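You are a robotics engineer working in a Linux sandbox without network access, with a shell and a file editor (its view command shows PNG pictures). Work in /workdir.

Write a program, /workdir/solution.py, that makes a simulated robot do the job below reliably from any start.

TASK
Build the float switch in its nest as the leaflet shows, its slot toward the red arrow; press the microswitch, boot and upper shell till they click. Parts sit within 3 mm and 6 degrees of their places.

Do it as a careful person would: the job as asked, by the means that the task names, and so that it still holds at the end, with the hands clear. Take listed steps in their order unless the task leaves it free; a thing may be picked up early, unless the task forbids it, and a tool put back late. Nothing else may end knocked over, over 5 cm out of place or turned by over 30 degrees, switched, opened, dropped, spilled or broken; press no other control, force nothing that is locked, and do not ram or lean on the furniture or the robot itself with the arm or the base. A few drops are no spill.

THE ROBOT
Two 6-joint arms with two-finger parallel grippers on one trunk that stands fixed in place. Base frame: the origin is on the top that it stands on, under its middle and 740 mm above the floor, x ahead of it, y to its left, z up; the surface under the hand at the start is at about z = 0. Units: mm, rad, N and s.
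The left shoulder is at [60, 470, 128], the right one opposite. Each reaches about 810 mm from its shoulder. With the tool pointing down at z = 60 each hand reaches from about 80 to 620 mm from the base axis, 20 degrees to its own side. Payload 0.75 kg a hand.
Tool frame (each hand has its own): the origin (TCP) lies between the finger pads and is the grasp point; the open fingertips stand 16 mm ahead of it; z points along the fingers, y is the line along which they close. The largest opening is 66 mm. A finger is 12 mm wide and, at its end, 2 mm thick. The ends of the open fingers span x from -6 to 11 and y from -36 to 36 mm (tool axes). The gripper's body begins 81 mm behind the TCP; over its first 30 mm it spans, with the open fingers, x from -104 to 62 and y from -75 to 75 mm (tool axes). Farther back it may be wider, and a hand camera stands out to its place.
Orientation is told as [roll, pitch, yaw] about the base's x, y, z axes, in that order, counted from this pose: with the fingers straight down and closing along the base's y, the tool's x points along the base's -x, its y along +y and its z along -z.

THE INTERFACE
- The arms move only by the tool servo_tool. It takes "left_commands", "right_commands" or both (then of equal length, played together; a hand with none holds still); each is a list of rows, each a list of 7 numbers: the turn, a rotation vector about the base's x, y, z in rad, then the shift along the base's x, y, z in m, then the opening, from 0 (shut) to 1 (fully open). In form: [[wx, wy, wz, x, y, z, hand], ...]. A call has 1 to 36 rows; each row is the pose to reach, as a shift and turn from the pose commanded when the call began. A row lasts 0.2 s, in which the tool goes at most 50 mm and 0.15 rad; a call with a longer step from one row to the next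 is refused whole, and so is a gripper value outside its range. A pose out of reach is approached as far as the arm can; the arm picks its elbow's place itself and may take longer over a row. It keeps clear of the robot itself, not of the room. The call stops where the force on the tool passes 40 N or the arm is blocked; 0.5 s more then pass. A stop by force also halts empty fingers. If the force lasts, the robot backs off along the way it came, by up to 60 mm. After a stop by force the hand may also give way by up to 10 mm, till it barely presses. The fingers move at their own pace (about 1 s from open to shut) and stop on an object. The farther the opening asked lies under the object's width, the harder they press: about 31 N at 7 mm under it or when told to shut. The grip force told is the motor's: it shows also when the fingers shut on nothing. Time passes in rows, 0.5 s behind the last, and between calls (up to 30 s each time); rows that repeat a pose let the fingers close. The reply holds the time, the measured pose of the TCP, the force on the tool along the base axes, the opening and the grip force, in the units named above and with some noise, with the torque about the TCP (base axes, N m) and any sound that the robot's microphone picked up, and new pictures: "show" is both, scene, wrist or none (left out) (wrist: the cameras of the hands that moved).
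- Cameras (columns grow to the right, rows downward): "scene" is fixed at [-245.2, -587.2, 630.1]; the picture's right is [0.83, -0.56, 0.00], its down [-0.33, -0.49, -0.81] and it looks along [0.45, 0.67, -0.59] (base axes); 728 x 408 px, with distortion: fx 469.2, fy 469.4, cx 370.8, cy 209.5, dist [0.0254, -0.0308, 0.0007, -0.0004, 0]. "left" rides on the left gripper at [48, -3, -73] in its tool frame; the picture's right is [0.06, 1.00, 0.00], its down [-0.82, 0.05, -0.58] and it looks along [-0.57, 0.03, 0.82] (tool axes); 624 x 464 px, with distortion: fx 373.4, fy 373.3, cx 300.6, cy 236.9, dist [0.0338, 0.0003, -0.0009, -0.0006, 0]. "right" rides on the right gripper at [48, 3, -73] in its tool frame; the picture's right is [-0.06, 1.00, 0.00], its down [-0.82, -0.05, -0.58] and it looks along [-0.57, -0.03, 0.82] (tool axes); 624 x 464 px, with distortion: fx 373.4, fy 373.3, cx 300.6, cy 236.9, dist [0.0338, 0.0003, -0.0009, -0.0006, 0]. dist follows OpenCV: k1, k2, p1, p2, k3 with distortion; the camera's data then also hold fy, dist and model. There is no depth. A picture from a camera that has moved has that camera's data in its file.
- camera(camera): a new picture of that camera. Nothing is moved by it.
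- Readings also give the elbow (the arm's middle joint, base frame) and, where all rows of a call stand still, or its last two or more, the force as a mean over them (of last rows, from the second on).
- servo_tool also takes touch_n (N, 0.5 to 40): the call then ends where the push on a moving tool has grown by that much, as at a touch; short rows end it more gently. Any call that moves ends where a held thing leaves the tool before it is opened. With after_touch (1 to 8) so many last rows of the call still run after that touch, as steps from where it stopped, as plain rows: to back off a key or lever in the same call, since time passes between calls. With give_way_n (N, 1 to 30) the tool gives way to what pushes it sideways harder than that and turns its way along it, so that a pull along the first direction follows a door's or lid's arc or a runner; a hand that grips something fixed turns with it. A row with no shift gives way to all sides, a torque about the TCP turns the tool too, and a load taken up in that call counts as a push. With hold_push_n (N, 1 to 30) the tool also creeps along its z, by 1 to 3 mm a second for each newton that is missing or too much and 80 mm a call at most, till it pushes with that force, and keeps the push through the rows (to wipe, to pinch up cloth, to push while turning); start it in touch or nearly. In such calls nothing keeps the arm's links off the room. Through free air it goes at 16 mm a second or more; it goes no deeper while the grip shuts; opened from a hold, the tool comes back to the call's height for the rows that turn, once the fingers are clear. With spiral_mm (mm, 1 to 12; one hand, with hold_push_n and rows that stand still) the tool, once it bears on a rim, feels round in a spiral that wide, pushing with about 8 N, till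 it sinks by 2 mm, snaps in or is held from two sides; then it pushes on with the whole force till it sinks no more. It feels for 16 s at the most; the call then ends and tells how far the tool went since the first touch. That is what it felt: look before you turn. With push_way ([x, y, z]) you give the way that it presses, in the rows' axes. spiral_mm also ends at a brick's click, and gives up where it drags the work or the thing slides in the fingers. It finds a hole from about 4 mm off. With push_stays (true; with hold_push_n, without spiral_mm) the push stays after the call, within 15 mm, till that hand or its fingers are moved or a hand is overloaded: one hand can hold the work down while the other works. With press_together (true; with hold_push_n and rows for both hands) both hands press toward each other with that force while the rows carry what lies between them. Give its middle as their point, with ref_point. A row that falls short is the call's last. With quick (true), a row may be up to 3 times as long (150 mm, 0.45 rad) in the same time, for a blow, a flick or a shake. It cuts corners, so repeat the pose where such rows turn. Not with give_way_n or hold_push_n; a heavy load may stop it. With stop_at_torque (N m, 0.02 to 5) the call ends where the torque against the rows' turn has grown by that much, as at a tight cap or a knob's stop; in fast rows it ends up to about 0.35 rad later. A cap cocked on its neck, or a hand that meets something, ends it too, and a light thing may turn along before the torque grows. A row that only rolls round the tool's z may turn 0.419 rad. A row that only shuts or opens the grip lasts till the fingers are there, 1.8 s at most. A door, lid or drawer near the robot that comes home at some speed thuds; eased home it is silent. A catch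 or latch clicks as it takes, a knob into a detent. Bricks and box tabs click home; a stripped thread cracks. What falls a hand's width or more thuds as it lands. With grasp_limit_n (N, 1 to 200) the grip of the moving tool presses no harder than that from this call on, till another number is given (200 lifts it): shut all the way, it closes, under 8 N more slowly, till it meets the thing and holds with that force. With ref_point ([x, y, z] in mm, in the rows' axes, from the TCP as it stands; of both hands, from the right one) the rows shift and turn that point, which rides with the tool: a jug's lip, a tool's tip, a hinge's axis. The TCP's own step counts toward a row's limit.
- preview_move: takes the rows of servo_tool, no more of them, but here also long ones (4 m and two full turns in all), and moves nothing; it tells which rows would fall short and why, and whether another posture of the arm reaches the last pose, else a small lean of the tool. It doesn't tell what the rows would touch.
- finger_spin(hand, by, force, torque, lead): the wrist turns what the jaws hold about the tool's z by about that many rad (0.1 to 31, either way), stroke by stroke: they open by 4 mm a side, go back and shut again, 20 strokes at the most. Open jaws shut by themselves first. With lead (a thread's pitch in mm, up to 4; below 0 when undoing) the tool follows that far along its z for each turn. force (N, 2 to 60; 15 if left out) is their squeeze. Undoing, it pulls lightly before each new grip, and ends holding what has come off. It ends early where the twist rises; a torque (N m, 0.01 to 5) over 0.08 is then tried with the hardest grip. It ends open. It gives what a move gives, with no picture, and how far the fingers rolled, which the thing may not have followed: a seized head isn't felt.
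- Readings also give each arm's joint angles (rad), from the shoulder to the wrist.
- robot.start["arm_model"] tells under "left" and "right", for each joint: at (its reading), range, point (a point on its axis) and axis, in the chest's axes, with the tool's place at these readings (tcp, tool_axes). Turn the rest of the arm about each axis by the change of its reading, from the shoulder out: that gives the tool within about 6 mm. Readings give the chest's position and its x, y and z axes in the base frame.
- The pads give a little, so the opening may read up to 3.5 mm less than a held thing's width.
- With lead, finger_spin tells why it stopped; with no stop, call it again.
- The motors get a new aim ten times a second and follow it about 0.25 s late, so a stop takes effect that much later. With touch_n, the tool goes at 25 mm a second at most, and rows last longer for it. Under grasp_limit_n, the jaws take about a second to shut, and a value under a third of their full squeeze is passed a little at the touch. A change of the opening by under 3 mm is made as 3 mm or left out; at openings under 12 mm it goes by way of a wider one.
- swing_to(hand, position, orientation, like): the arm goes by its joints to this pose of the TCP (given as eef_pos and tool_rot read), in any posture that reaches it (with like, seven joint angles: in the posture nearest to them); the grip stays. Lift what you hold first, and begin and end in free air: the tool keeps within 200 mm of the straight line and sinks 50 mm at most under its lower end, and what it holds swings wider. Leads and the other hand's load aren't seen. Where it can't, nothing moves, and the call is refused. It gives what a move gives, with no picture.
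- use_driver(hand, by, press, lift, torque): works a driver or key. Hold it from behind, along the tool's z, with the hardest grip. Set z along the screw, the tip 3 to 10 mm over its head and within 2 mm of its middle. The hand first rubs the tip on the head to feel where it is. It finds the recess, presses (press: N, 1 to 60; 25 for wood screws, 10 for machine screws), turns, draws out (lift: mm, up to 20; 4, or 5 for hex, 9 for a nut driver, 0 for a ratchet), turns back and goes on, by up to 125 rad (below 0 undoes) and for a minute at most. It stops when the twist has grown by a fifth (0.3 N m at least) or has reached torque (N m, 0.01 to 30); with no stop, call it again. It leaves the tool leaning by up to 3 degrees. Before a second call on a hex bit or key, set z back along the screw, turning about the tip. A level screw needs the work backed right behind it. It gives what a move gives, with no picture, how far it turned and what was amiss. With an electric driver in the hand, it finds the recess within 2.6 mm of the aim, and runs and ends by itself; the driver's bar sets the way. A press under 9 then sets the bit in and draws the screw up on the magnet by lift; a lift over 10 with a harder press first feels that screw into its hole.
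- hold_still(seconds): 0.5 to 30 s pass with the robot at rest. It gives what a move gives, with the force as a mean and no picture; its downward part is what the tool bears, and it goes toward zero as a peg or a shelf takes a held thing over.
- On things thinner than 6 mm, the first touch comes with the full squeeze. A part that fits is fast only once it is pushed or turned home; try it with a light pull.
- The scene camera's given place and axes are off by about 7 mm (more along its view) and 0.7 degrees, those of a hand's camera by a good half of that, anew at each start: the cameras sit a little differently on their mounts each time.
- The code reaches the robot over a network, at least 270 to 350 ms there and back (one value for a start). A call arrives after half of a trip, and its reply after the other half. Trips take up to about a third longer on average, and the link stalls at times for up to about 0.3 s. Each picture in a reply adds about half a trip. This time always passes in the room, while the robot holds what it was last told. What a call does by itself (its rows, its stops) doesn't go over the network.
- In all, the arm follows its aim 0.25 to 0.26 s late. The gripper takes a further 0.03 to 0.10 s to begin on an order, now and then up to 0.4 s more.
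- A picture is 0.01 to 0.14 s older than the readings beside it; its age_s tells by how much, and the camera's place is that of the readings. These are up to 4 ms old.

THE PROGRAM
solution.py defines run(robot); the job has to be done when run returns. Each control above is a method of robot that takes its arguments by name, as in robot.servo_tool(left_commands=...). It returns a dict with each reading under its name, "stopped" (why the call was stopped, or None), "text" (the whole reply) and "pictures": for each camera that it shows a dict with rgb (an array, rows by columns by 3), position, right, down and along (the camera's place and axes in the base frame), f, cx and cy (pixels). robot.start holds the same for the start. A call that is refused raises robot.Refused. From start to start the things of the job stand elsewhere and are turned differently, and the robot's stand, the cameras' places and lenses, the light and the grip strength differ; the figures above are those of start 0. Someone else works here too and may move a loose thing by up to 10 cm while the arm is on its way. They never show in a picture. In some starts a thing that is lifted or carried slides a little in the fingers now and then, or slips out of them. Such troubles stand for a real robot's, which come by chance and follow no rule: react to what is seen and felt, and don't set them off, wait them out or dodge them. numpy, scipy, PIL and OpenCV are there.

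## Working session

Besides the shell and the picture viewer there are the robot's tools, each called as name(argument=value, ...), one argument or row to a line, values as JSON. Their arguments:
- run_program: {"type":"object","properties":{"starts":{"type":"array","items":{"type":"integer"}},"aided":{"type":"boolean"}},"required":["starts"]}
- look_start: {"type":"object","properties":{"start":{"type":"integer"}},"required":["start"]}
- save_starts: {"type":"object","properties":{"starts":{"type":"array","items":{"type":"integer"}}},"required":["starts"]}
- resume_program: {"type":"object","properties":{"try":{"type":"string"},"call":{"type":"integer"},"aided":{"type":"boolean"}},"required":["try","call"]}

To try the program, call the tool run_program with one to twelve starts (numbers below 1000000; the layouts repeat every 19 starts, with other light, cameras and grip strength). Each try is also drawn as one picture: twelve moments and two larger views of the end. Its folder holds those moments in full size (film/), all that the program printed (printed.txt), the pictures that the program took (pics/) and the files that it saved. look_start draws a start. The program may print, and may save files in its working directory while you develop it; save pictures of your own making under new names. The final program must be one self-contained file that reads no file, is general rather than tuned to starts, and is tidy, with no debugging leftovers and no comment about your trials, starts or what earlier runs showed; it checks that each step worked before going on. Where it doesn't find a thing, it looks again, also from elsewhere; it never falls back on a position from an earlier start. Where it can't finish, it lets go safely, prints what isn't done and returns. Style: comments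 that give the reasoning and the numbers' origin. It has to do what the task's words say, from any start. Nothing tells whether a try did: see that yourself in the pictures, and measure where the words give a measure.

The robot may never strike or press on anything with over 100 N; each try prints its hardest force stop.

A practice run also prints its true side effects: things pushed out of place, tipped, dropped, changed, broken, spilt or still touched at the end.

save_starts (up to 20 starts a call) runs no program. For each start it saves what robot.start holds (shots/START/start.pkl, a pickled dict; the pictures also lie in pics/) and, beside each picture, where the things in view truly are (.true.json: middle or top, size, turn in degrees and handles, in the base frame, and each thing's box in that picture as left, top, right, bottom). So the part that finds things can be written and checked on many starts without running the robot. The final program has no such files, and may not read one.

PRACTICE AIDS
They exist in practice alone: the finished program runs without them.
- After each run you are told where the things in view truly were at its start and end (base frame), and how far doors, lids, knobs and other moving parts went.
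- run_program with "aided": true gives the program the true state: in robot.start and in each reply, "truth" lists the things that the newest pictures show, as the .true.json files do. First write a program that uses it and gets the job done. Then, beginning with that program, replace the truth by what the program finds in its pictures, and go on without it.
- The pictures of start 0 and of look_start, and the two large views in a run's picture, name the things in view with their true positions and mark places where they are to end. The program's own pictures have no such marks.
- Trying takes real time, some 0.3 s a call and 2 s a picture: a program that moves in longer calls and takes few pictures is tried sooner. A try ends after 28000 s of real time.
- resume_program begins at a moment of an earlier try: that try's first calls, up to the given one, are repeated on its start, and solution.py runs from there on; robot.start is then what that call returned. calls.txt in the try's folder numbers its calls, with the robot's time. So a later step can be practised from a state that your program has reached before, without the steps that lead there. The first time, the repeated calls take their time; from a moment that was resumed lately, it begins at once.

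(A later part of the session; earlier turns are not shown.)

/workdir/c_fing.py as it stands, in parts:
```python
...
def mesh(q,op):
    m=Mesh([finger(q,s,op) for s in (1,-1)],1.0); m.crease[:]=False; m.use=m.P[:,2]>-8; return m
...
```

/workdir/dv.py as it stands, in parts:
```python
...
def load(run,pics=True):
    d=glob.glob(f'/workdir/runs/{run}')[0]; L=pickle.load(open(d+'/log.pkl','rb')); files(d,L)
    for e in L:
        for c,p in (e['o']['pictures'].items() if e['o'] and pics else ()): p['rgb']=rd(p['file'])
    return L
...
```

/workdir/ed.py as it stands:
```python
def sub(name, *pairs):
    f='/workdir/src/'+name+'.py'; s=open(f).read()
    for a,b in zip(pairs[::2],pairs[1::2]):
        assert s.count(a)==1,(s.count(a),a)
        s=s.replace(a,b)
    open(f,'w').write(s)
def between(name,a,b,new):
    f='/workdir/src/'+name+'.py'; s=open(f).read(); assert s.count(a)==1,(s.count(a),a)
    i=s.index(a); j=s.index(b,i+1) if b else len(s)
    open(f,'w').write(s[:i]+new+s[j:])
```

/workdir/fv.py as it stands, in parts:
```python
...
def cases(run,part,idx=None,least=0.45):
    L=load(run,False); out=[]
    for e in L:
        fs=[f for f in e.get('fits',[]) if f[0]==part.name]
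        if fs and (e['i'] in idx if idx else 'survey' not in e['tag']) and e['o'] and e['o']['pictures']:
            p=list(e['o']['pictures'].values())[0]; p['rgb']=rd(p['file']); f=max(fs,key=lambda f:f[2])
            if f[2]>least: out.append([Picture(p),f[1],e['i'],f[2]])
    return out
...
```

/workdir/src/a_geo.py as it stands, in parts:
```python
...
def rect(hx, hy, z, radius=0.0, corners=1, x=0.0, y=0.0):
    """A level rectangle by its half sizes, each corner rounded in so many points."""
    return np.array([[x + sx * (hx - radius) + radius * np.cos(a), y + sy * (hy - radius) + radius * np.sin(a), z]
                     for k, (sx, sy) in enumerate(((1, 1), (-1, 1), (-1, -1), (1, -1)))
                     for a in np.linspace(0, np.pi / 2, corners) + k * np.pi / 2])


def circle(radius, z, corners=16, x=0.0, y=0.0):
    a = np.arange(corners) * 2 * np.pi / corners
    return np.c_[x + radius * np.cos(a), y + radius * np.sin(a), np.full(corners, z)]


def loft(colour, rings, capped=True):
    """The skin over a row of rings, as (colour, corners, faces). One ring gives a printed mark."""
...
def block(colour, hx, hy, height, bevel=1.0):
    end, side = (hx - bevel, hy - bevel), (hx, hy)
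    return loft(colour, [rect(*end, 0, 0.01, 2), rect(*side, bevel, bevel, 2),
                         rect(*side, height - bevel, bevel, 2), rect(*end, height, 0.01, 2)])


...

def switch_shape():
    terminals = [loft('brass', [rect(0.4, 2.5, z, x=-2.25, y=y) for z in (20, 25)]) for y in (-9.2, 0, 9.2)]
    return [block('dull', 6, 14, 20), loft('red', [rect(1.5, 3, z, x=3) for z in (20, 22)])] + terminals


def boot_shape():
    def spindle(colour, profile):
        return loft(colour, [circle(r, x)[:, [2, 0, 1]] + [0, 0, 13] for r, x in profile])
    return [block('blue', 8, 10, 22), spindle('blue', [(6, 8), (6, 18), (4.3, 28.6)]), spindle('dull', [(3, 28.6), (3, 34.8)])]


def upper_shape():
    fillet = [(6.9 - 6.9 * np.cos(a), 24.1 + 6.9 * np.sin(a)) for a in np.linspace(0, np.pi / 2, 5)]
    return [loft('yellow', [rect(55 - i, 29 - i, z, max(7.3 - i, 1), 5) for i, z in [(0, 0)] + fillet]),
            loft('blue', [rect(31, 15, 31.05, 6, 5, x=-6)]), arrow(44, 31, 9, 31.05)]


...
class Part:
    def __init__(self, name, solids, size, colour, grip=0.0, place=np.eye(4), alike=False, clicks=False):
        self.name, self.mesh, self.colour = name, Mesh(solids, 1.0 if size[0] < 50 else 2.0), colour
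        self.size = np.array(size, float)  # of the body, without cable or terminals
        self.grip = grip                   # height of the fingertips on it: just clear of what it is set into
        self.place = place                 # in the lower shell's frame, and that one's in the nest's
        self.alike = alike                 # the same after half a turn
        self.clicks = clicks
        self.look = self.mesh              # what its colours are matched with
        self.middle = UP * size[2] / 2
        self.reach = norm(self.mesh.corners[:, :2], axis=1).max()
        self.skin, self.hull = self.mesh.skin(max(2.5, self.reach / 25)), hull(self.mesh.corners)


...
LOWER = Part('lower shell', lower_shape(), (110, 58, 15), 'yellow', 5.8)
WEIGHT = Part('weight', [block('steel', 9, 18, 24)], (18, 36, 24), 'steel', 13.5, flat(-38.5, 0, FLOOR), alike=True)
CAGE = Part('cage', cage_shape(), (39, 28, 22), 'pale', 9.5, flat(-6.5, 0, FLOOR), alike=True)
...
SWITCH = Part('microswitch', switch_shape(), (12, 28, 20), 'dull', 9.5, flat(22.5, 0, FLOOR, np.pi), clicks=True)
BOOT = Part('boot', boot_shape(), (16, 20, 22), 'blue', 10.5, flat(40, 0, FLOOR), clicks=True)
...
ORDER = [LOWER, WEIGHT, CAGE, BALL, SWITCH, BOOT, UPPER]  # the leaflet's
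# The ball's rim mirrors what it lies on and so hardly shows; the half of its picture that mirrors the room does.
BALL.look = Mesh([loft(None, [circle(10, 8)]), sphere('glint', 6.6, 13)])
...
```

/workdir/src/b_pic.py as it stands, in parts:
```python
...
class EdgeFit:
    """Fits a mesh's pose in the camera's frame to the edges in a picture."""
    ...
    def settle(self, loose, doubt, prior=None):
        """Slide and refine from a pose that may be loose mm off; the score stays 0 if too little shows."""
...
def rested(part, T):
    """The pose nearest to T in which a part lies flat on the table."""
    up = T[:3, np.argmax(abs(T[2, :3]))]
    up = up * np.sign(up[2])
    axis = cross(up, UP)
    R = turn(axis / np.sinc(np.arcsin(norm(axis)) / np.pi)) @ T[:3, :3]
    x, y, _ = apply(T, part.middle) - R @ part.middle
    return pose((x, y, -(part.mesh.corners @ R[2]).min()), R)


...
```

```bash
cd /workdir && ls runs runs/* | head -80; cat dv.py fv.py; tail -60 runs/010*/*/trace.txt | cut -c1-170 | tail -70
```

```text
runs:
002_start0
003_start0
004_start0
004_start19
005_start0
006_start0
007_start1
008_start11
008_start13
008_start16
008_start4
009_start0
009_start16
009_start2
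009_start9
010_start0
010_start15
010_start16
010_start2
010_start5
010_start9

runs/002_start0:
calls.txt
film
film.png
pics
printed.txt
solution.py

runs/003_start0:
calls.txt
film
film.png
log.pkl
pics
printed.txt
solution.py

runs/004_start0:
calls.txt
film
film.png
log.pkl
pics
printed.txt
solution.py

runs/004_start19:
calls.txt
film
film.png
log.pkl
pics
printed.txt
solution.py

runs/005_start0:
calls.txt
film
film.png
log.pkl
pics
printed.txt
solution.py

runs/006_start0:
calls.txt
film
film.png
log.pkl
pics
printed.txt
solution.py

runs/007_start1:
calls.txt
film
film.png
import sys,glob,os,pickle,time
from mont import mont,plot
def source(*names): return ''.join(open(f'/workdir/src/{n}.py').read() for n in names)
CORE=sorted(os.path.basename(f)[:-3] for f in glob.glob('/workdir/src/[a-h]_*.py'))
exec(compile(source(*CORE,'dev_log'),'core','exec'))
def files(d,L):
    fs={c:sorted(glob.glob(f'{d}/pics/*_{c}.png'),key=lambda f:int(os.path.basename(f).split('_')[0])) for c in ('left','right','scene')}
    for i,e in enumerate(L):
        e['i']=i
        for c,p in (e['o']['pictures'].items() if e['o'] else ()): p['file']=fs[c].pop(0)
def rd(f): return np.ascontiguousarray(cv2.imread(f)[:,:,::-1])
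def load(run,pics=True):
    d=glob.glob(f'/workdir/runs/{run}')[0]; L=pickle.load(open(d+'/log.pkl','rb')); files(d,L)
    for e in L:
        for c,p in (e['o']['pictures'].items() if e['o'] and pics else ()): p['rgb']=rd(p['file'])
    return L
def draw(pic,items,scale=3,box=None,pad=12):
    pts=[pic.project(apply(T,m.edges_seen(T)[0])) for m,T in items]
    if box is None:
        a=np.vstack(pts); box=np.r_[np.maximum(a.min(0)-pad,0),np.minimum(a.max(0)+pad,pic.size)].astype(int)
    box=np.array(box); im=cv2.resize(pic.rgb[box[1]:box[3],box[0]:box[2]],None,fx=scale,fy=scale,interpolation=cv2.INTER_CUBIC)
    for k,p in enumerate(pts):
        for u in (p-box[:2]+.5)*scale-.5: cv2.circle(im,tuple(int(v) for v in np.round(u*16)),int(5+3*scale),[(255,0,255),(0,90,255),(255,0,0)][k%3],-1,cv2.LINE_AA,4)
    return im
def label(im,t):
    im=np.ascontiguousarray(im).copy(); cv2.putText(im,str(t),(3,14),0,.5,(0,0,0),3); cv2.putText(im,str(t),(3,14),0,.5,(255,255,255),1); return im
def sheet(run,idx,cols=4,scale=.6,box=(0,0,624,330),path='tmp/a.png'):
    L=load(run,False); ims=[]
    for i in idx:
        for c,p in (L[i]['o']['pictures'].items() if L[i]['o'] else ()): ims.append(label(cv2.resize(rd(p['file'])[box[1]:box[3],box[0]:box[2]],None,fx=scale,fy=scale,interpolation=cv2.INTER_AREA if scale<1 else cv2.INTER_CUBIC),f"{i}{c[0]} {L[i]['tag']}"))
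    mont(ims,cols,path)
class Start:
    def __init__(s,L): s.start=L[0]['o']
from dv import *
PARTS={p.name:p for p in ORDER+[NEST]}
def cases(run,part,idx=None,least=0.45):
    L=load(run,False); out=[]
    for e in L:
        fs=[f for f in e.get('fits',[]) if f[0]==part.name]
        if fs and (e['i'] in idx if idx else 'survey' not in e['tag']) and e['o'] and e['o']['pictures']:
            p=list(e['o']['pictures'].values())[0]; p['rgb']=rd(p['file']); f=max(fs,key=lambda f:f[2])
            if f[2]>least: out.append([Picture(p),f[1],e['i'],f[2]])
    return out
def view(cs,mesh,path='tmp/a.png',half=60,scale=3,cols=4,both=True):
    ims=[]
    for c in cs:
        u=c[0].project(apply(c[1],mesh.corners)); m=(u.min(0)+u.max(0))/2; h=max(half,np.ptp(u,axis=0).max()/2+5); box=np.r_[m-h,m+h].astype(int).clip(0)
        for items in ([],[(mesh,c[1])])[1-both:]:
            ims.append(label(cv2.resize(draw(c[0],items,scale,box),(2*half*scale,)*2),'%d %.2f'%(c[2],c[3])))
    mont(ims,cols,path)tail: cannot open 'runs/010*/*/trace.txt' for reading: No such file or directory
```

```bash
cd /workdir && cat runs/010_start2/trace.txt | cut -c1-150 | grep -v "sight " | tail -75; cat runs/010_start2/printed.txt | tail; ls start0/pics
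```

```text
  96 MOVE ball left into nest tilt 0 cost 0.0 at [392.8 105.4   0. ]
  98     ball 0.95 [-0.6  1.2  0. ]
  98    off [ -0.2  -0.1  -0.2   0.9   0.1 -52.4]
  99     ball 0.96 [0. 0. 0.]
  99    off [ -0.1  -0.1   0.1   0.3  -0.3 -20.6]
 100     ball 0.95 [0.6 0.  0. ]
 100    off [ 0.   0.   0.1  0.4 -0.4 -7.8]
 101    grip [-0.1  0.   0.2  0.2 -0.3  0.8]
 102    closed 17.6 19.0 21.4
 105    hover 26 [-0.1 -0.1 -0.1  0.6 -0.7 -1.4]
 106    hover 13 [ 0.  -0.1 -0.2  0.3  0.4 -0.3]
 107    hover 8 [ 0.1  0.  -0.1 -0.6  0.9 -0.2]
 108    hover 8 [ 0.1  0.1  0.2 -0.6  1.2 -0.1]
 109    hover 8 [-0.1 -0.2  0.1 -0.2  0.7 -1.1]
 110    hover 8 [ 0.   0.   0.2 -0.6  0.6  0.9]
 112    seat 0.066111865953701
 112 MOVE microswitch right [ 203.  -142.8    6. ] tilt 0 cost 14.5 at [ 217.1 -182.7    6. ]
 114     locate microswitch 0.68 1.0 [ 0.5  0.6 -0.2 -0.5  0.4 -1.2]
 114     instead (0.57, 0.68, array([ 0. ,  0. , -4.2, -1.1, -1.4,  0. ]))
 114    off [ -0.   -0.1  -0.1  -0.6  -0.4 -49.4]
 115     locate microswitch 0.6 1.0 [ 0.4  0.2 -0.1 -0.3  0.5 -0.9]
 115    off [ -0.   -0.2  -0.1  -1.2  -1.  -22.1]
 116     locate microswitch 0.59 1.0 [-0.2  0.2 -0.  -0.3  0.5 -1. ]
 116    off [ 0.2 -0.1 -0.3  0.2  1.  -7.4]
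 117    grip [-0.2  0.1  0.1  0.4 -0.2 -0.8]
 118    closed 26.9 28.0 25.7
 119     load 0.65 0.65 0.76 [-0.   0.   0.   0.  -0.   0.2] 
 121     load 0.63 0.63 0.76 [-0.   0.   0.1  0.  -0.   0.3] 
 123    down 2 [ 0.2 -0.3 -0.1  0.3  0.4  0.1] [4.2 8.9 3.3]
 126     locate microswitch 0.63 1.0 [ 0.1 -0.  -0.3  0.2 -0.7 -0.8]
 126     instead (0.52, 0.63, array([-0. , -0. , -4.2,  0.4,  0.2, -0. ]))
 126 MOVE microswitch right [ 210. -150.    0.] tilt 40 cost 10.6 at [ 203.5 -142.9    6. ]
 127     locate microswitch 0.71 1.0 [ 1.1  0.7  0.2 -0.3  0.7 -0.2]
 127    off [  0.4  -0.    0.3 -21.8  25.2 -37.8]
 128     locate microswitch 0.74 1.0 [ 0.7  0.6  0.   0.1  0.5 -0. ]
 128    off [ -0.    0.    0.1  -8.5  10.3 -16.5]
 129     locate microswitch 0.77 1.0 [ 0.4  0.6 -0.  -0.   0.4 -0.1]
 129    off [-0.   0.  -0.1 -3.3  3.3 -5.6]
 130    grip [0.1 0.  0.2 0.4 1.  0.3]
 131    closed 26.9 28.0 25.1
 132     load 0.78 0.78 0.73 [-0.   0.1  0.1 -0.   0.1  0. ] 
 134     load 0.64 0.64 0.73 [-0.   0.   0.  -0.  -0.   0.2] 
 136    down 2 [ 0.4 -0.2 -0.2  0.6  1.2  0. ] [-5.5 -1.8  0.3]
 139     locate microswitch 0.68 1.0 [-0.  -0.5  1.  -0.6  0.3 -0.7]
 139     instead (0.57, 0.67, array([-0. ,  0. ,  0.2,  0. ,  0.6, -0. ]))
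 139 MOVE microswitch right into nest tilt 0 cost 0.0 at [ 210.7 -148.8   -0. ]
 140     locate microswitch 0.51 1.0 [ 0.2 -0.2 -0.5  0.1 -1.1 -1. ]
 140     instead (0.38, 0.51, array([-0. ,  0. , -0.9,  1.3, -1.2,  0. ]))
 140 TROUBLE the microswitch is not to be seen where it was
 158   found microswitch 0.44 0.65 [ 210.7 -150.     0. ] [0. 0. 1.] [0.3] []
 158 MOVE microswitch right into nest tilt 0 cost 0.0 at [ 211.2 -150.4   -0. ]
 159     locate microswitch 0.51 1.0 [ 0.2  0.   0.8 -0.4  0.5 -0.8]
 159     instead (0.38, 0.5, array([0. , 0. , 0.4, 0.8, 0.4, 0. ]))
 159 TROUBLE the microswitch is not to be seen where it was
 177   found microswitch 0.42 0.72 [ 211. -150.    0.] [0. 0. 1.] [0.3] []
 177 MOVE microswitch right into nest tilt 0 cost 0.0 at [ 211.4 -150.5   -0. ]
 178     locate microswitch 0.53 1.0 [ 0.1 -0.   0.4 -0.8  0.4 -1.1]
 178     instead (0.4, 0.54, array([ 0. ,  0. ,  0.1,  0.6, -0.1,  0. ]))
 178 TROUBLE the microswitch is not to be seen where it was
 196   found microswitch 0.45 0.65 [ 210.7 -150.     0. ] [0. 0. 1.] [0.4] []
 196 MOVE microswitch right into nest tilt 0 cost 0.0 at [ 210.6 -150.2   -0. ]
 197     locate microswitch 0.53 1.0 [ 0.1 -0.   0.4  0.3  0.3 -1.1]
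 197     instead (0.4, 0.53, array([ 0. , -0. ,  0.1,  1.4, -0.4,  0. ]))
 197 TROUBLE the microswitch is not to be seen where it was
 215   found microswitch 0.44 0.62 [ 210.7 -150.     0. ] [0. 0. 1.] [0.4] []
 215 MOVE microswitch right into nest tilt 0 cost 0.0 at [ 211.2 -150.4   -0. ]
 216     locate microswitch 0.52 1.0 [ 0.2 -0.1  0.6 -0.3  0.7 -0.9]
 216     instead (0.4, 0.52, array([0. , 0. , 0.4, 0.8, 0.4, 0. ]))
 216 TROUBLE the microswitch is not to be seen where it was
 234   found microswitch 0.38 0.76 [ 209.9 -148.9   25. ] [ 0.  0. -1.] [0.4] []
 234 MOVE microswitch right [ 215.  -158.7    6. ] tilt 50 cost 10.2 at [ 210.6 -148.5   25. ]
 236     locate microswitch 0.52 1.0 [ 0.1 -0.3  1.   0.3  0.2 -5.6]
 236     instead (0.55, 0.69, array([-162.9,   76.5,   -0. ,    2. ,    0.3,  -25. ]))
 236 TROUBLE the microswitch lies elsewhere than was thought
 240 END cpu 372 clock 949.5 pics 180
Trying again: the microswitch is not to be seen where it was.
Trying again: the microswitch is not to be seen where it was.
Trying again: the microswitch is not to be seen where it was.
Trying again: the microswitch is not to be seen where it was.
Trying again: the microswitch is not to be seen where it was.
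Trying again: the microswitch lies elsewhere than was thought.
Not done: the microswitch would not go in.
 240 END cpu 372 clock 949.5 pics 180
000_left.json
000_left.png
000_right.json
000_right.png
000_scene.json
000_scene.png
```

```bash
cd /workdir && tail -8 runs/010_start5/trace.txt | cut -c1-200; cat > tmp/q.py <<'E'
from dv import *
L=load('010_start5',False)
for e in L:
    if e['o'] and e['o'].get('stopped'): print(e['i'], e['o']['text'][:900]); print(list(e['o'].keys()))
L=load('010_start0',False)
for e in L:
    if e['o'] and e['o'].get('heard'): print(e['i'], e['tag'], e['o']['heard'])
E
PYTHONPATH=. python tmp/q.py; tail -42 runs/010_start0/trace.txt | cut -c1-170
```

```text
  41     locate lower shell 0.74 0.83 [ 0.1 -0.  -0.   0.   0.3 -0.3]
  41    off [ -0.1  -0.1  -0.   -0.   -0.1 -21.8]
  42     locate lower shell 0.73 0.83 [ 0.1  0.  -0.  -0.2 -0.3 -0.3]
  42    off [-0.1  0.  -0.1  0.5 -0.1 -7.7]
  43    grip [-0.  -0.1  0.1  1.1  0.  -0.1]
  44    closed 56.8 58.0 32.7
  45 TROUBLE the left arm stopped short: stopped in row 7 (left hand): the held thing left the tool; the commanded pose is now the measured one
  47 END cpu 80 clock 194.3 pics 39
 159    relaxed [-0.   0.   0.   0.1  1.  -0.2] [ 2.   2.9 -0.4]
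 161     sight nest 0.89 0.36 [-0.   0.2 -0.  -0.2 -0.   0. ]
 161     sight lower shell 0.7 0.64 [-0.2 -0.  -0.2 -0.2  0.8  0.1]
 161    seat 0.59 0.89 [ 0.5  0.5 -0.  -0.3  1.3 -0.3]
 161 MOVE boot right [ 240. -150.    0.] tilt 22 cost 9.5 at [147.9   4.3  -0.1]
 162     locate boot 0.73 1.0 [ 2.5  1.2 -0.  -0.9  1.8  0.5]
 162    off [  0.1   0.1   0.1 -10.5  17.4 -44.3]
 163     locate boot 0.72 1.0 [ 0.7  0.3 -0.  -0.2  0.3  0.7]
 163    off [  0.3  -0.1   0.1  -4.7   6.9 -20.3]
 164     locate boot 0.74 1.0 [ 0.1 -0.1 -0.1 -0.2  0.3  1. ]
 164    off [-0.2 -0.  -0.1 -1.3  2.1 -7. ]
 165    grip [ 0.1 -0.1  0.2  0.7 -0.4  0.1]
 166    closed 18.9 20.0 24.2
 167     load 0.63 0.69 0.74 [-0.2  0.4  0.5 -1.5  0.1  4.1] SLID
 168     load 0.68 0.68 0.76 [-0.  0.  0. -0.  0. -0.] 
 170    down 2 [-0.4  0.1  0.1 -0.4 -0.9 -2.2] [ 0.5 -0.2  0.2]
 171    down 4 [ 0.  -0.1 -0.1 -0.4 -0.2 -3.4] [-4.  -1.8 -1.7]
 172    down 6 [ 0.1 -0.1  0.   0.3  0.7 -5.1] [0.  0.9 0.4]
 175     locate boot 0.72 1.0 [ 2.6  1.4  0.6 -0.8  1.  -0.4]
 175 MOVE boot right into nest tilt 0 cost 0.0 at [ 240.1 -149.    -0. ]
 177     locate boot 0.62 1.0 [ 0.6  0.2 -0.5 -0.2 -0.1 -0.5]
 177     instead (0.5, 0.62, array([-0. , -0. , -2.9, -1. ,  1.2,  0. ]))
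 177 TROUBLE the boot is not to be seen where it was
 195   found boot 0.6 0.77 [ 239.1 -147.8    0. ] [0. 0. 1.] [0.4] []
 195 MOVE boot right into nest tilt 0 cost 0.0 at [ 240.2 -150.5   -0. ]
 196     locate boot 0.62 1.0 [ 0.5  0.1  0.2 -0.3  1.3 -0.4]
 196     instead (0.49, 0.62, array([ 0. ,  0. , -2.2, -1.1,  2.7,  0. ]))
 196 TROUBLE the boot is not to be seen where it was
 214   found boot 0.59 0.76 [ 240.5 -149.1    0. ] [0. 0. 1.] [0.4] []
 214 MOVE boot right into nest tilt 0 cost 0.0 at [ 240.  -150.6   -0. ]
 215     locate boot 0.63 1.0 [ 0.5  0.2  0.4 -0.1  1.1 -0.1]
 215     instead (0.5, 0.63, array([ 0. ,  0. , -2.1, -0.9,  2.8,  0. ]))
 215    off [  0.   -0.2   0.3  -0.9   1.7 -50.3]
 216     locate boot 0.58 1.0 [ 0.5  0.1 -0.1 -0.   0.1 -0.1]
 216    off [  0.1   0.2   0.3   0.5   0.1 -21.7]
 217     locate boot 0.57 1.0 [ 0.4  0.2  0.1 -0.2  0.3 -0.1]
 217    off [ 0.2 -0.2  0.   0.1  0.  -6.4]
 218    grip [-0.1 -0.1 -0.   0.2  0.1  0.2]
 219    closed 19.0 20.0 25.1
 220     load 0.5 0.5 0.67 [ 0.  -0.   0.  -0.1  0.1  0.1] 
 220 TROUBLE the boot is not in the hand as it was
 221 END cpu 90 clock 698.0 pics 146Traceback (most recent call last):
  File "/workdir/tmp/q.py", line 1, in <module>
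    from dv import *
  File "/workdir/dv.py", line 2, in <module>
    from mont import mont,plot
  File "/workdir/mont.py", line 1, in <module>
    import cv2, numpy as np
ModuleNotFoundError: No module named 'cv2'
```

```bash
cd /workdir && echo $PYTHONPATH; python - <<'E'
from dv import *
L=load('010_start5',False)
for e in L:
    if e['o'] and e['o'].get('stopped'): print(e['i'], e['o']['text'][:1200]); print(list(e['o'].keys()))
for r in ('010_start0','010_start9'):
  L=load(r,False)
  for e in L:
    if e['o'] and e['o'].get('heard'): print(e['i'], e['tag'], repr(e['o']['heard']))
E
grep -n "press\|circled\|down\|MOVE" runs/010_start0/trace.txt | cut -c1-150 | sed -n 1,50p
```

```text
45 clock: 183.7
left_eef_pos: [289.4, 275.3, 48.5]
left_tool_rot: [0.007, 0.012, -2.978]
left_force: [-2.6, 1.6, -0.3]
left_torque: [-0.06, -0.2, -0.03]
left_opening: 49.8
left_grip_force: 0.1
left_joint angles: [0.707, -0.003, 0.0, 2.218, -0.007, 0.915, -2.267]
left_elbow: [104.0, 431.9, 427.9]
right_eef_pos: [243.5, -358.8, 280.6]
right_tool_rot: [0.039, 0.04, 0.009]
right_force: [0.3, 0.0, -0.1]
right_torque: [0.01, -0.01, -0.01]
right_opening: 66.1
right_grip_force: 0.1
right_joint angles: [0.496, -0.45, 0.0, 1.834, 0.054, 1.775, 0.496]
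right_elbow: [-8.0, -507.2, 424.0]
left joints allow a turn about the tool's z of: [0.698, -5.236]
chest position: [-0.0, -0.0, 127.8]
chest axes: [[1.0, 0.0, 0.0], [0.0, 1.0, 0.0], [0.0, 0.0, 1.0]]
stopped in row 7 (left hand): the held thing left the tool; the commanded pose is now the measured one
['stopped', 'text', 'clock', 'left_eef_pos', 'left_tool_rot', 'left_force', 'left_torque', 'left_opening', 'left_grip_force', 'left_joint angles', 'left_elbow', 'right_eef_pos', 'right_tool_rot', 'right_force', 'right_torque', 'right_opening', 'right_grip_force', 'right_joint angles', 'right_elbow', "left joints allow a turn about the tool's z of", 'chest position', 'chest axes', 'stopped in row 7 (left hand)', 'truth', 'pictures']
155 in microswitch 'snap'
25:  38 MOVE lower shell left into nest tilt 0 cost 3.0 at [294.5 298.3  -0.1]
49:  50    down [ 0.1  0.1 -0.1  0.3 -0.3  0. ] [ 3.1 -5.1 -0.8]
50:  51    press 4 [ 0.1 -0.1 -0.1  0.4 -0.  -0.5] [ 0.2 -0.1 10.4]  False
54:  54 MOVE weight left [150. 150.   0.] tilt 22 cost 10.7 at [145.   73.7  -0. ]
65:  63    down 2 [-0.3  0.   0.4 -0.9 -0.3  1. ] [2.1 0.4 3.5]
67:  66 MOVE weight left into nest tilt 0 cost 2.6 at [148.8 149.5   0. ]
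104:  80    down [ 0.1 -0.  -0.1 -0.3 -0.2  0. ] [ 0.   1.5 -2. ]
105:  81    press 4 [ 0.1  0.1 -0.1 -0.3 -0.1 -0.3] [ 3.4 -6.4 12.7]  False
110:  84 MOVE cage left into nest tilt 0 cost 0.0 at [314.  195.2   0.1]
139:  96    down [-0.2 -0.   0.  -0.2 -0.4 -0.2] [ 3.8 -7.1  0.6]
140:  97    press 4 [-0.1 -0.   0.  -0.2 -0.2 -0.5] [-0.3 -0.7  9.8]  False
145: 100 MOVE ball left into nest tilt 0 cost 0.0 at [375.9  86.4   0. ]
168: 112 MOVE microswitch right [ 233.1 -112.7    6. ] tilt 22 cost 19.1 at [127.4 -94.6   6. ]
179: 122    down 2 [ 0.1 -0.1  0.   0.8  0.5 -0.8] [0.5 3.7 2.5]
181: 125 MOVE microswitch right [ 240. -120.    0.] tilt 40 cost 10.7 at [ 234.  -112.4    6. ]
192: 136    down 2 [ 0.2 -0.   0.1 -0.3  0.1 -0.4] [-6.9 -5.   0. ]
194: 139 MOVE microswitch right into nest tilt 0 cost 0.0 at [ 239.9 -119.6   -0. ]
224: 151    down [ 0.3 -0.  -0.1  0.1  1.1  3.8] [1.3 4.6 2.7]
225: 152    circled [-0.   0.   0.1  0.2  0.8  1.7] [1.3 2.4 0.1]
226: 153    down [ 0.2 -0.1  0.2  0.2  0.7  0.9] [ 3.2 10.1  2.5]
227: 154    press 4 [ 0.2 -0.1  0.3  0.2  0.6  0.6] [ 1.8  7.5 13.2]  False
228: 155    press 10 [ 0.1 -0.1 -0.1 -0.1  0.8 -0.2] [ 3.3  7.2 20.5]  False
229: 156    press 16 [ 0.1 -0.1 -0.1 -0.2  0.9 -0.3] [ -4.3 -12.3  19.3]  False
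230: 157    press 22 [ 0.   0.  -0.1 -0.2  1.  -0.3] [ -6.3 -14.1  24.7]  False
231: 158    press 28 [-0.   0.   0.  -0.2  1.  -0.4] [ -7.2 -13.5  32.8]  False
236: 161 MOVE boot right [ 240. -150.    0.] tilt 22 cost 9.5 at [147.9   4.3  -0.1]
247: 170    down 2 [-0.4  0.1  0.1 -0.4 -0.9 -2.2] [ 0.5 -0.2  0.2]
248: 171    down 4 [ 0.  -0.1 -0.1 -0.4 -0.2 -3.4] [-4.  -1.8 -1.7]
249: 172    down 6 [ 0.1 -0.1  0.   0.3  0.7 -5.1] [0.  0.9 0.4]
251: 175 MOVE boot right into nest tilt 0 cost 0.0 at [ 240.1 -149.    -0. ]
256: 195 MOVE boot right into nest tilt 0 cost 0.0 at [ 240.2 -150.5   -0. ]
261: 214 MOVE boot right into nest tilt 0 cost 0.0 at [ 240.  -150.6   -0. ]
```

```bash
cd /workdir && python - <<'E'
from ed import *
between('a_geo','def switch_shape():','def upper_shape():','''def switch_shape():
    terminals = [loft('brass', [rect(0.4, 2.5, z, x=-2.35, y=y) for z in (20, 25)]) for y in (-9.1, 0, 9.1)]
    lever, button = [rect(2.5, 4.1, z, x=3.6) for z in (19.8, 20.5)], [rect(0.55, 4, z, x=6.45) for z in (11, 17)]
    return [block('dull', 6, 14, 20), loft('red', lever), loft('red', button)] + terminals


def boot_shape():
    def spindle(colour, profile):
        return loft(colour, [circle(r, x)[:, [2, 0, 1]] + [0, 0, 11] for r, x in profile])
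    return [block('blue', 8, 10, 22), spindle('blue', [(6, 8), (6, 15.5), (5.6, 16.3), (5.7, 19.65), (4.4, 26.65), (3.2, 28.1)]),
            spindle('dull', [(2.7, 28.1), (2.7, 33.8)])]


''')
sub('a_geo',"        self.look = self.mesh              # what its colours are matched with\n",
"        self.look = self.mesh              # what its colours are matched with\n        self.feet = self.mesh.corners      # what it may rest on\n",
"# The ball's rim mirrors","SWITCH.feet = SWITCH.feet[SWITCH.feet[:, 0] < 6.5]  # the button gives way under it\n# The ball's rim mirrors")
sub('b_pic',"-(part.mesh.corners @ R[2]).min()","-(part.feet @ R[2]).min()")
E
cat > tmp/chk.py <<'E'
from fv import *
for run,part in (('010_start0',BOOT),('010_start0',SWITCH),('010_start2',SWITCH),('010_start9',SWITCH),('010_start9',BOOT),('010_start0',CAGE),('010_start9',WEIGHT),('010_start9',LOWER),('010_start2',CAGE)):
    out=[]
    for pic,T,i,s in cases(run,part)[:24]:
        f=EdgeFit(pic,part.mesh,T).settle(2,np.diag([.02,.02,.05,2,2,2])**2)
        out.append('%d:%.2f>%.2f'%(i,s,f.score))
    print(run,part.name,' '.join(out))
E
python < tmp/chk.py
```

```text
010_start0 boot 162:0.73>0.92 163:0.72>0.92 164:0.74>0.91 167:0.69>0.84 168:0.68>0.84 175:0.72>0.91 177:0.62>0.80 196:0.62>0.80 215:0.63>0.81 216:0.58>0.77 217:0.57>0.76 220:0.51>0.73
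010_start0 microswitch 114:0.93>0.96 115:0.91>0.94 116:0.90>0.94 119:0.89>0.86 120:0.88>0.86 125:0.88>0.95 127:0.81>0.88 128:0.85>0.90 129:0.86>0.91 132:0.87>0.85 134:0.73>0.79 139:0.73>0.85 140:0.67>0.84 141:0.58>0.78 142:0.60>0.80 145:0.65>0.79 146:0.64>0.80 147:0.64>0.80 148:0.64>0.79 149:0.63>0.77 150:0.55>0.71 161:0.59>0.78
010_start2 microswitch 114:0.68>0.76 115:0.60>0.71 116:0.59>0.72 119:0.68>0.73 121:0.67>0.70 126:0.63>0.77 127:0.71>0.78 128:0.74>0.81 129:0.77>0.82 132:0.80>0.76 134:0.66>0.67 139:0.68>0.81 140:0.51>0.70 159:0.51>0.69 178:0.54>0.73 197:0.53>0.72 216:0.52>0.71 236:0.69>0.80
010_start9 microswitch 117:0.69>0.86 118:0.68>0.87 119:0.68>0.86 122:0.68>0.81 124:0.72>0.79 129:0.70>0.85 130:0.66>0.71 149:0.68>0.74 150:0.56>0.75 151:0.61>0.65 154:0.66>0.77 173:0.66>0.75 174:0.56>0.76 175:0.62>0.65 178:0.67>0.74 179:0.61>0.75 182:0.66>0.80 183:0.61>0.75 186:0.67>0.71 187:0.61>0.65
010_start9 boot 
010_start0 cage 85:0.81>0.88 86:0.79>0.86 87:0.78>0.82 90:0.75>0.80 91:0.77>0.78 92:0.78>0.83 93:0.74>0.79 94:0.66>0.71 95:0.69>0.75 100:0.86>0.71
010_start9 weight 68:0.66>0.67 69:0.65>0.70 70:0.67>0.67 73:0.78>0.75 74:0.78>0.73 75:0.79>0.73 76:0.77>0.69 77:0.80>0.73 78:0.79>0.73 83:0.75>0.75
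010_start9 lower shell 39:0.79>0.81 40:0.76>0.79 41:0.74>0.76 44:0.74>0.75 45:0.80>0.81 50:0.80>0.82 52:0.73>0.75 53:0.72>0.74 54:0.68>0.69 57:0.68>0.70 58:0.72>0.70 59:0.72>0.71 60:0.70>0.69 61:0.70>0.68 62:0.71>0.69 67:0.74>0.71 74:0.73>0.51 75:0.72>0.56 76:0.74>0.57 77:0.74>0.57 78:0.75>0.58 83:0.74>0.68 92:0.71>0.33 93:0.69>0.34
010_start2 cage 78:0.81>0.82 79:0.74>0.80 80:0.74>0.80 83:0.73>0.75 84:0.77>0.75 85:0.74>0.73 86:0.69>0.69 87:0.67>0.72 88:0.68>0.73 89:0.73>0.78 90:0.72>0.76 91:0.67>0.72 96:0.79>0.80
```

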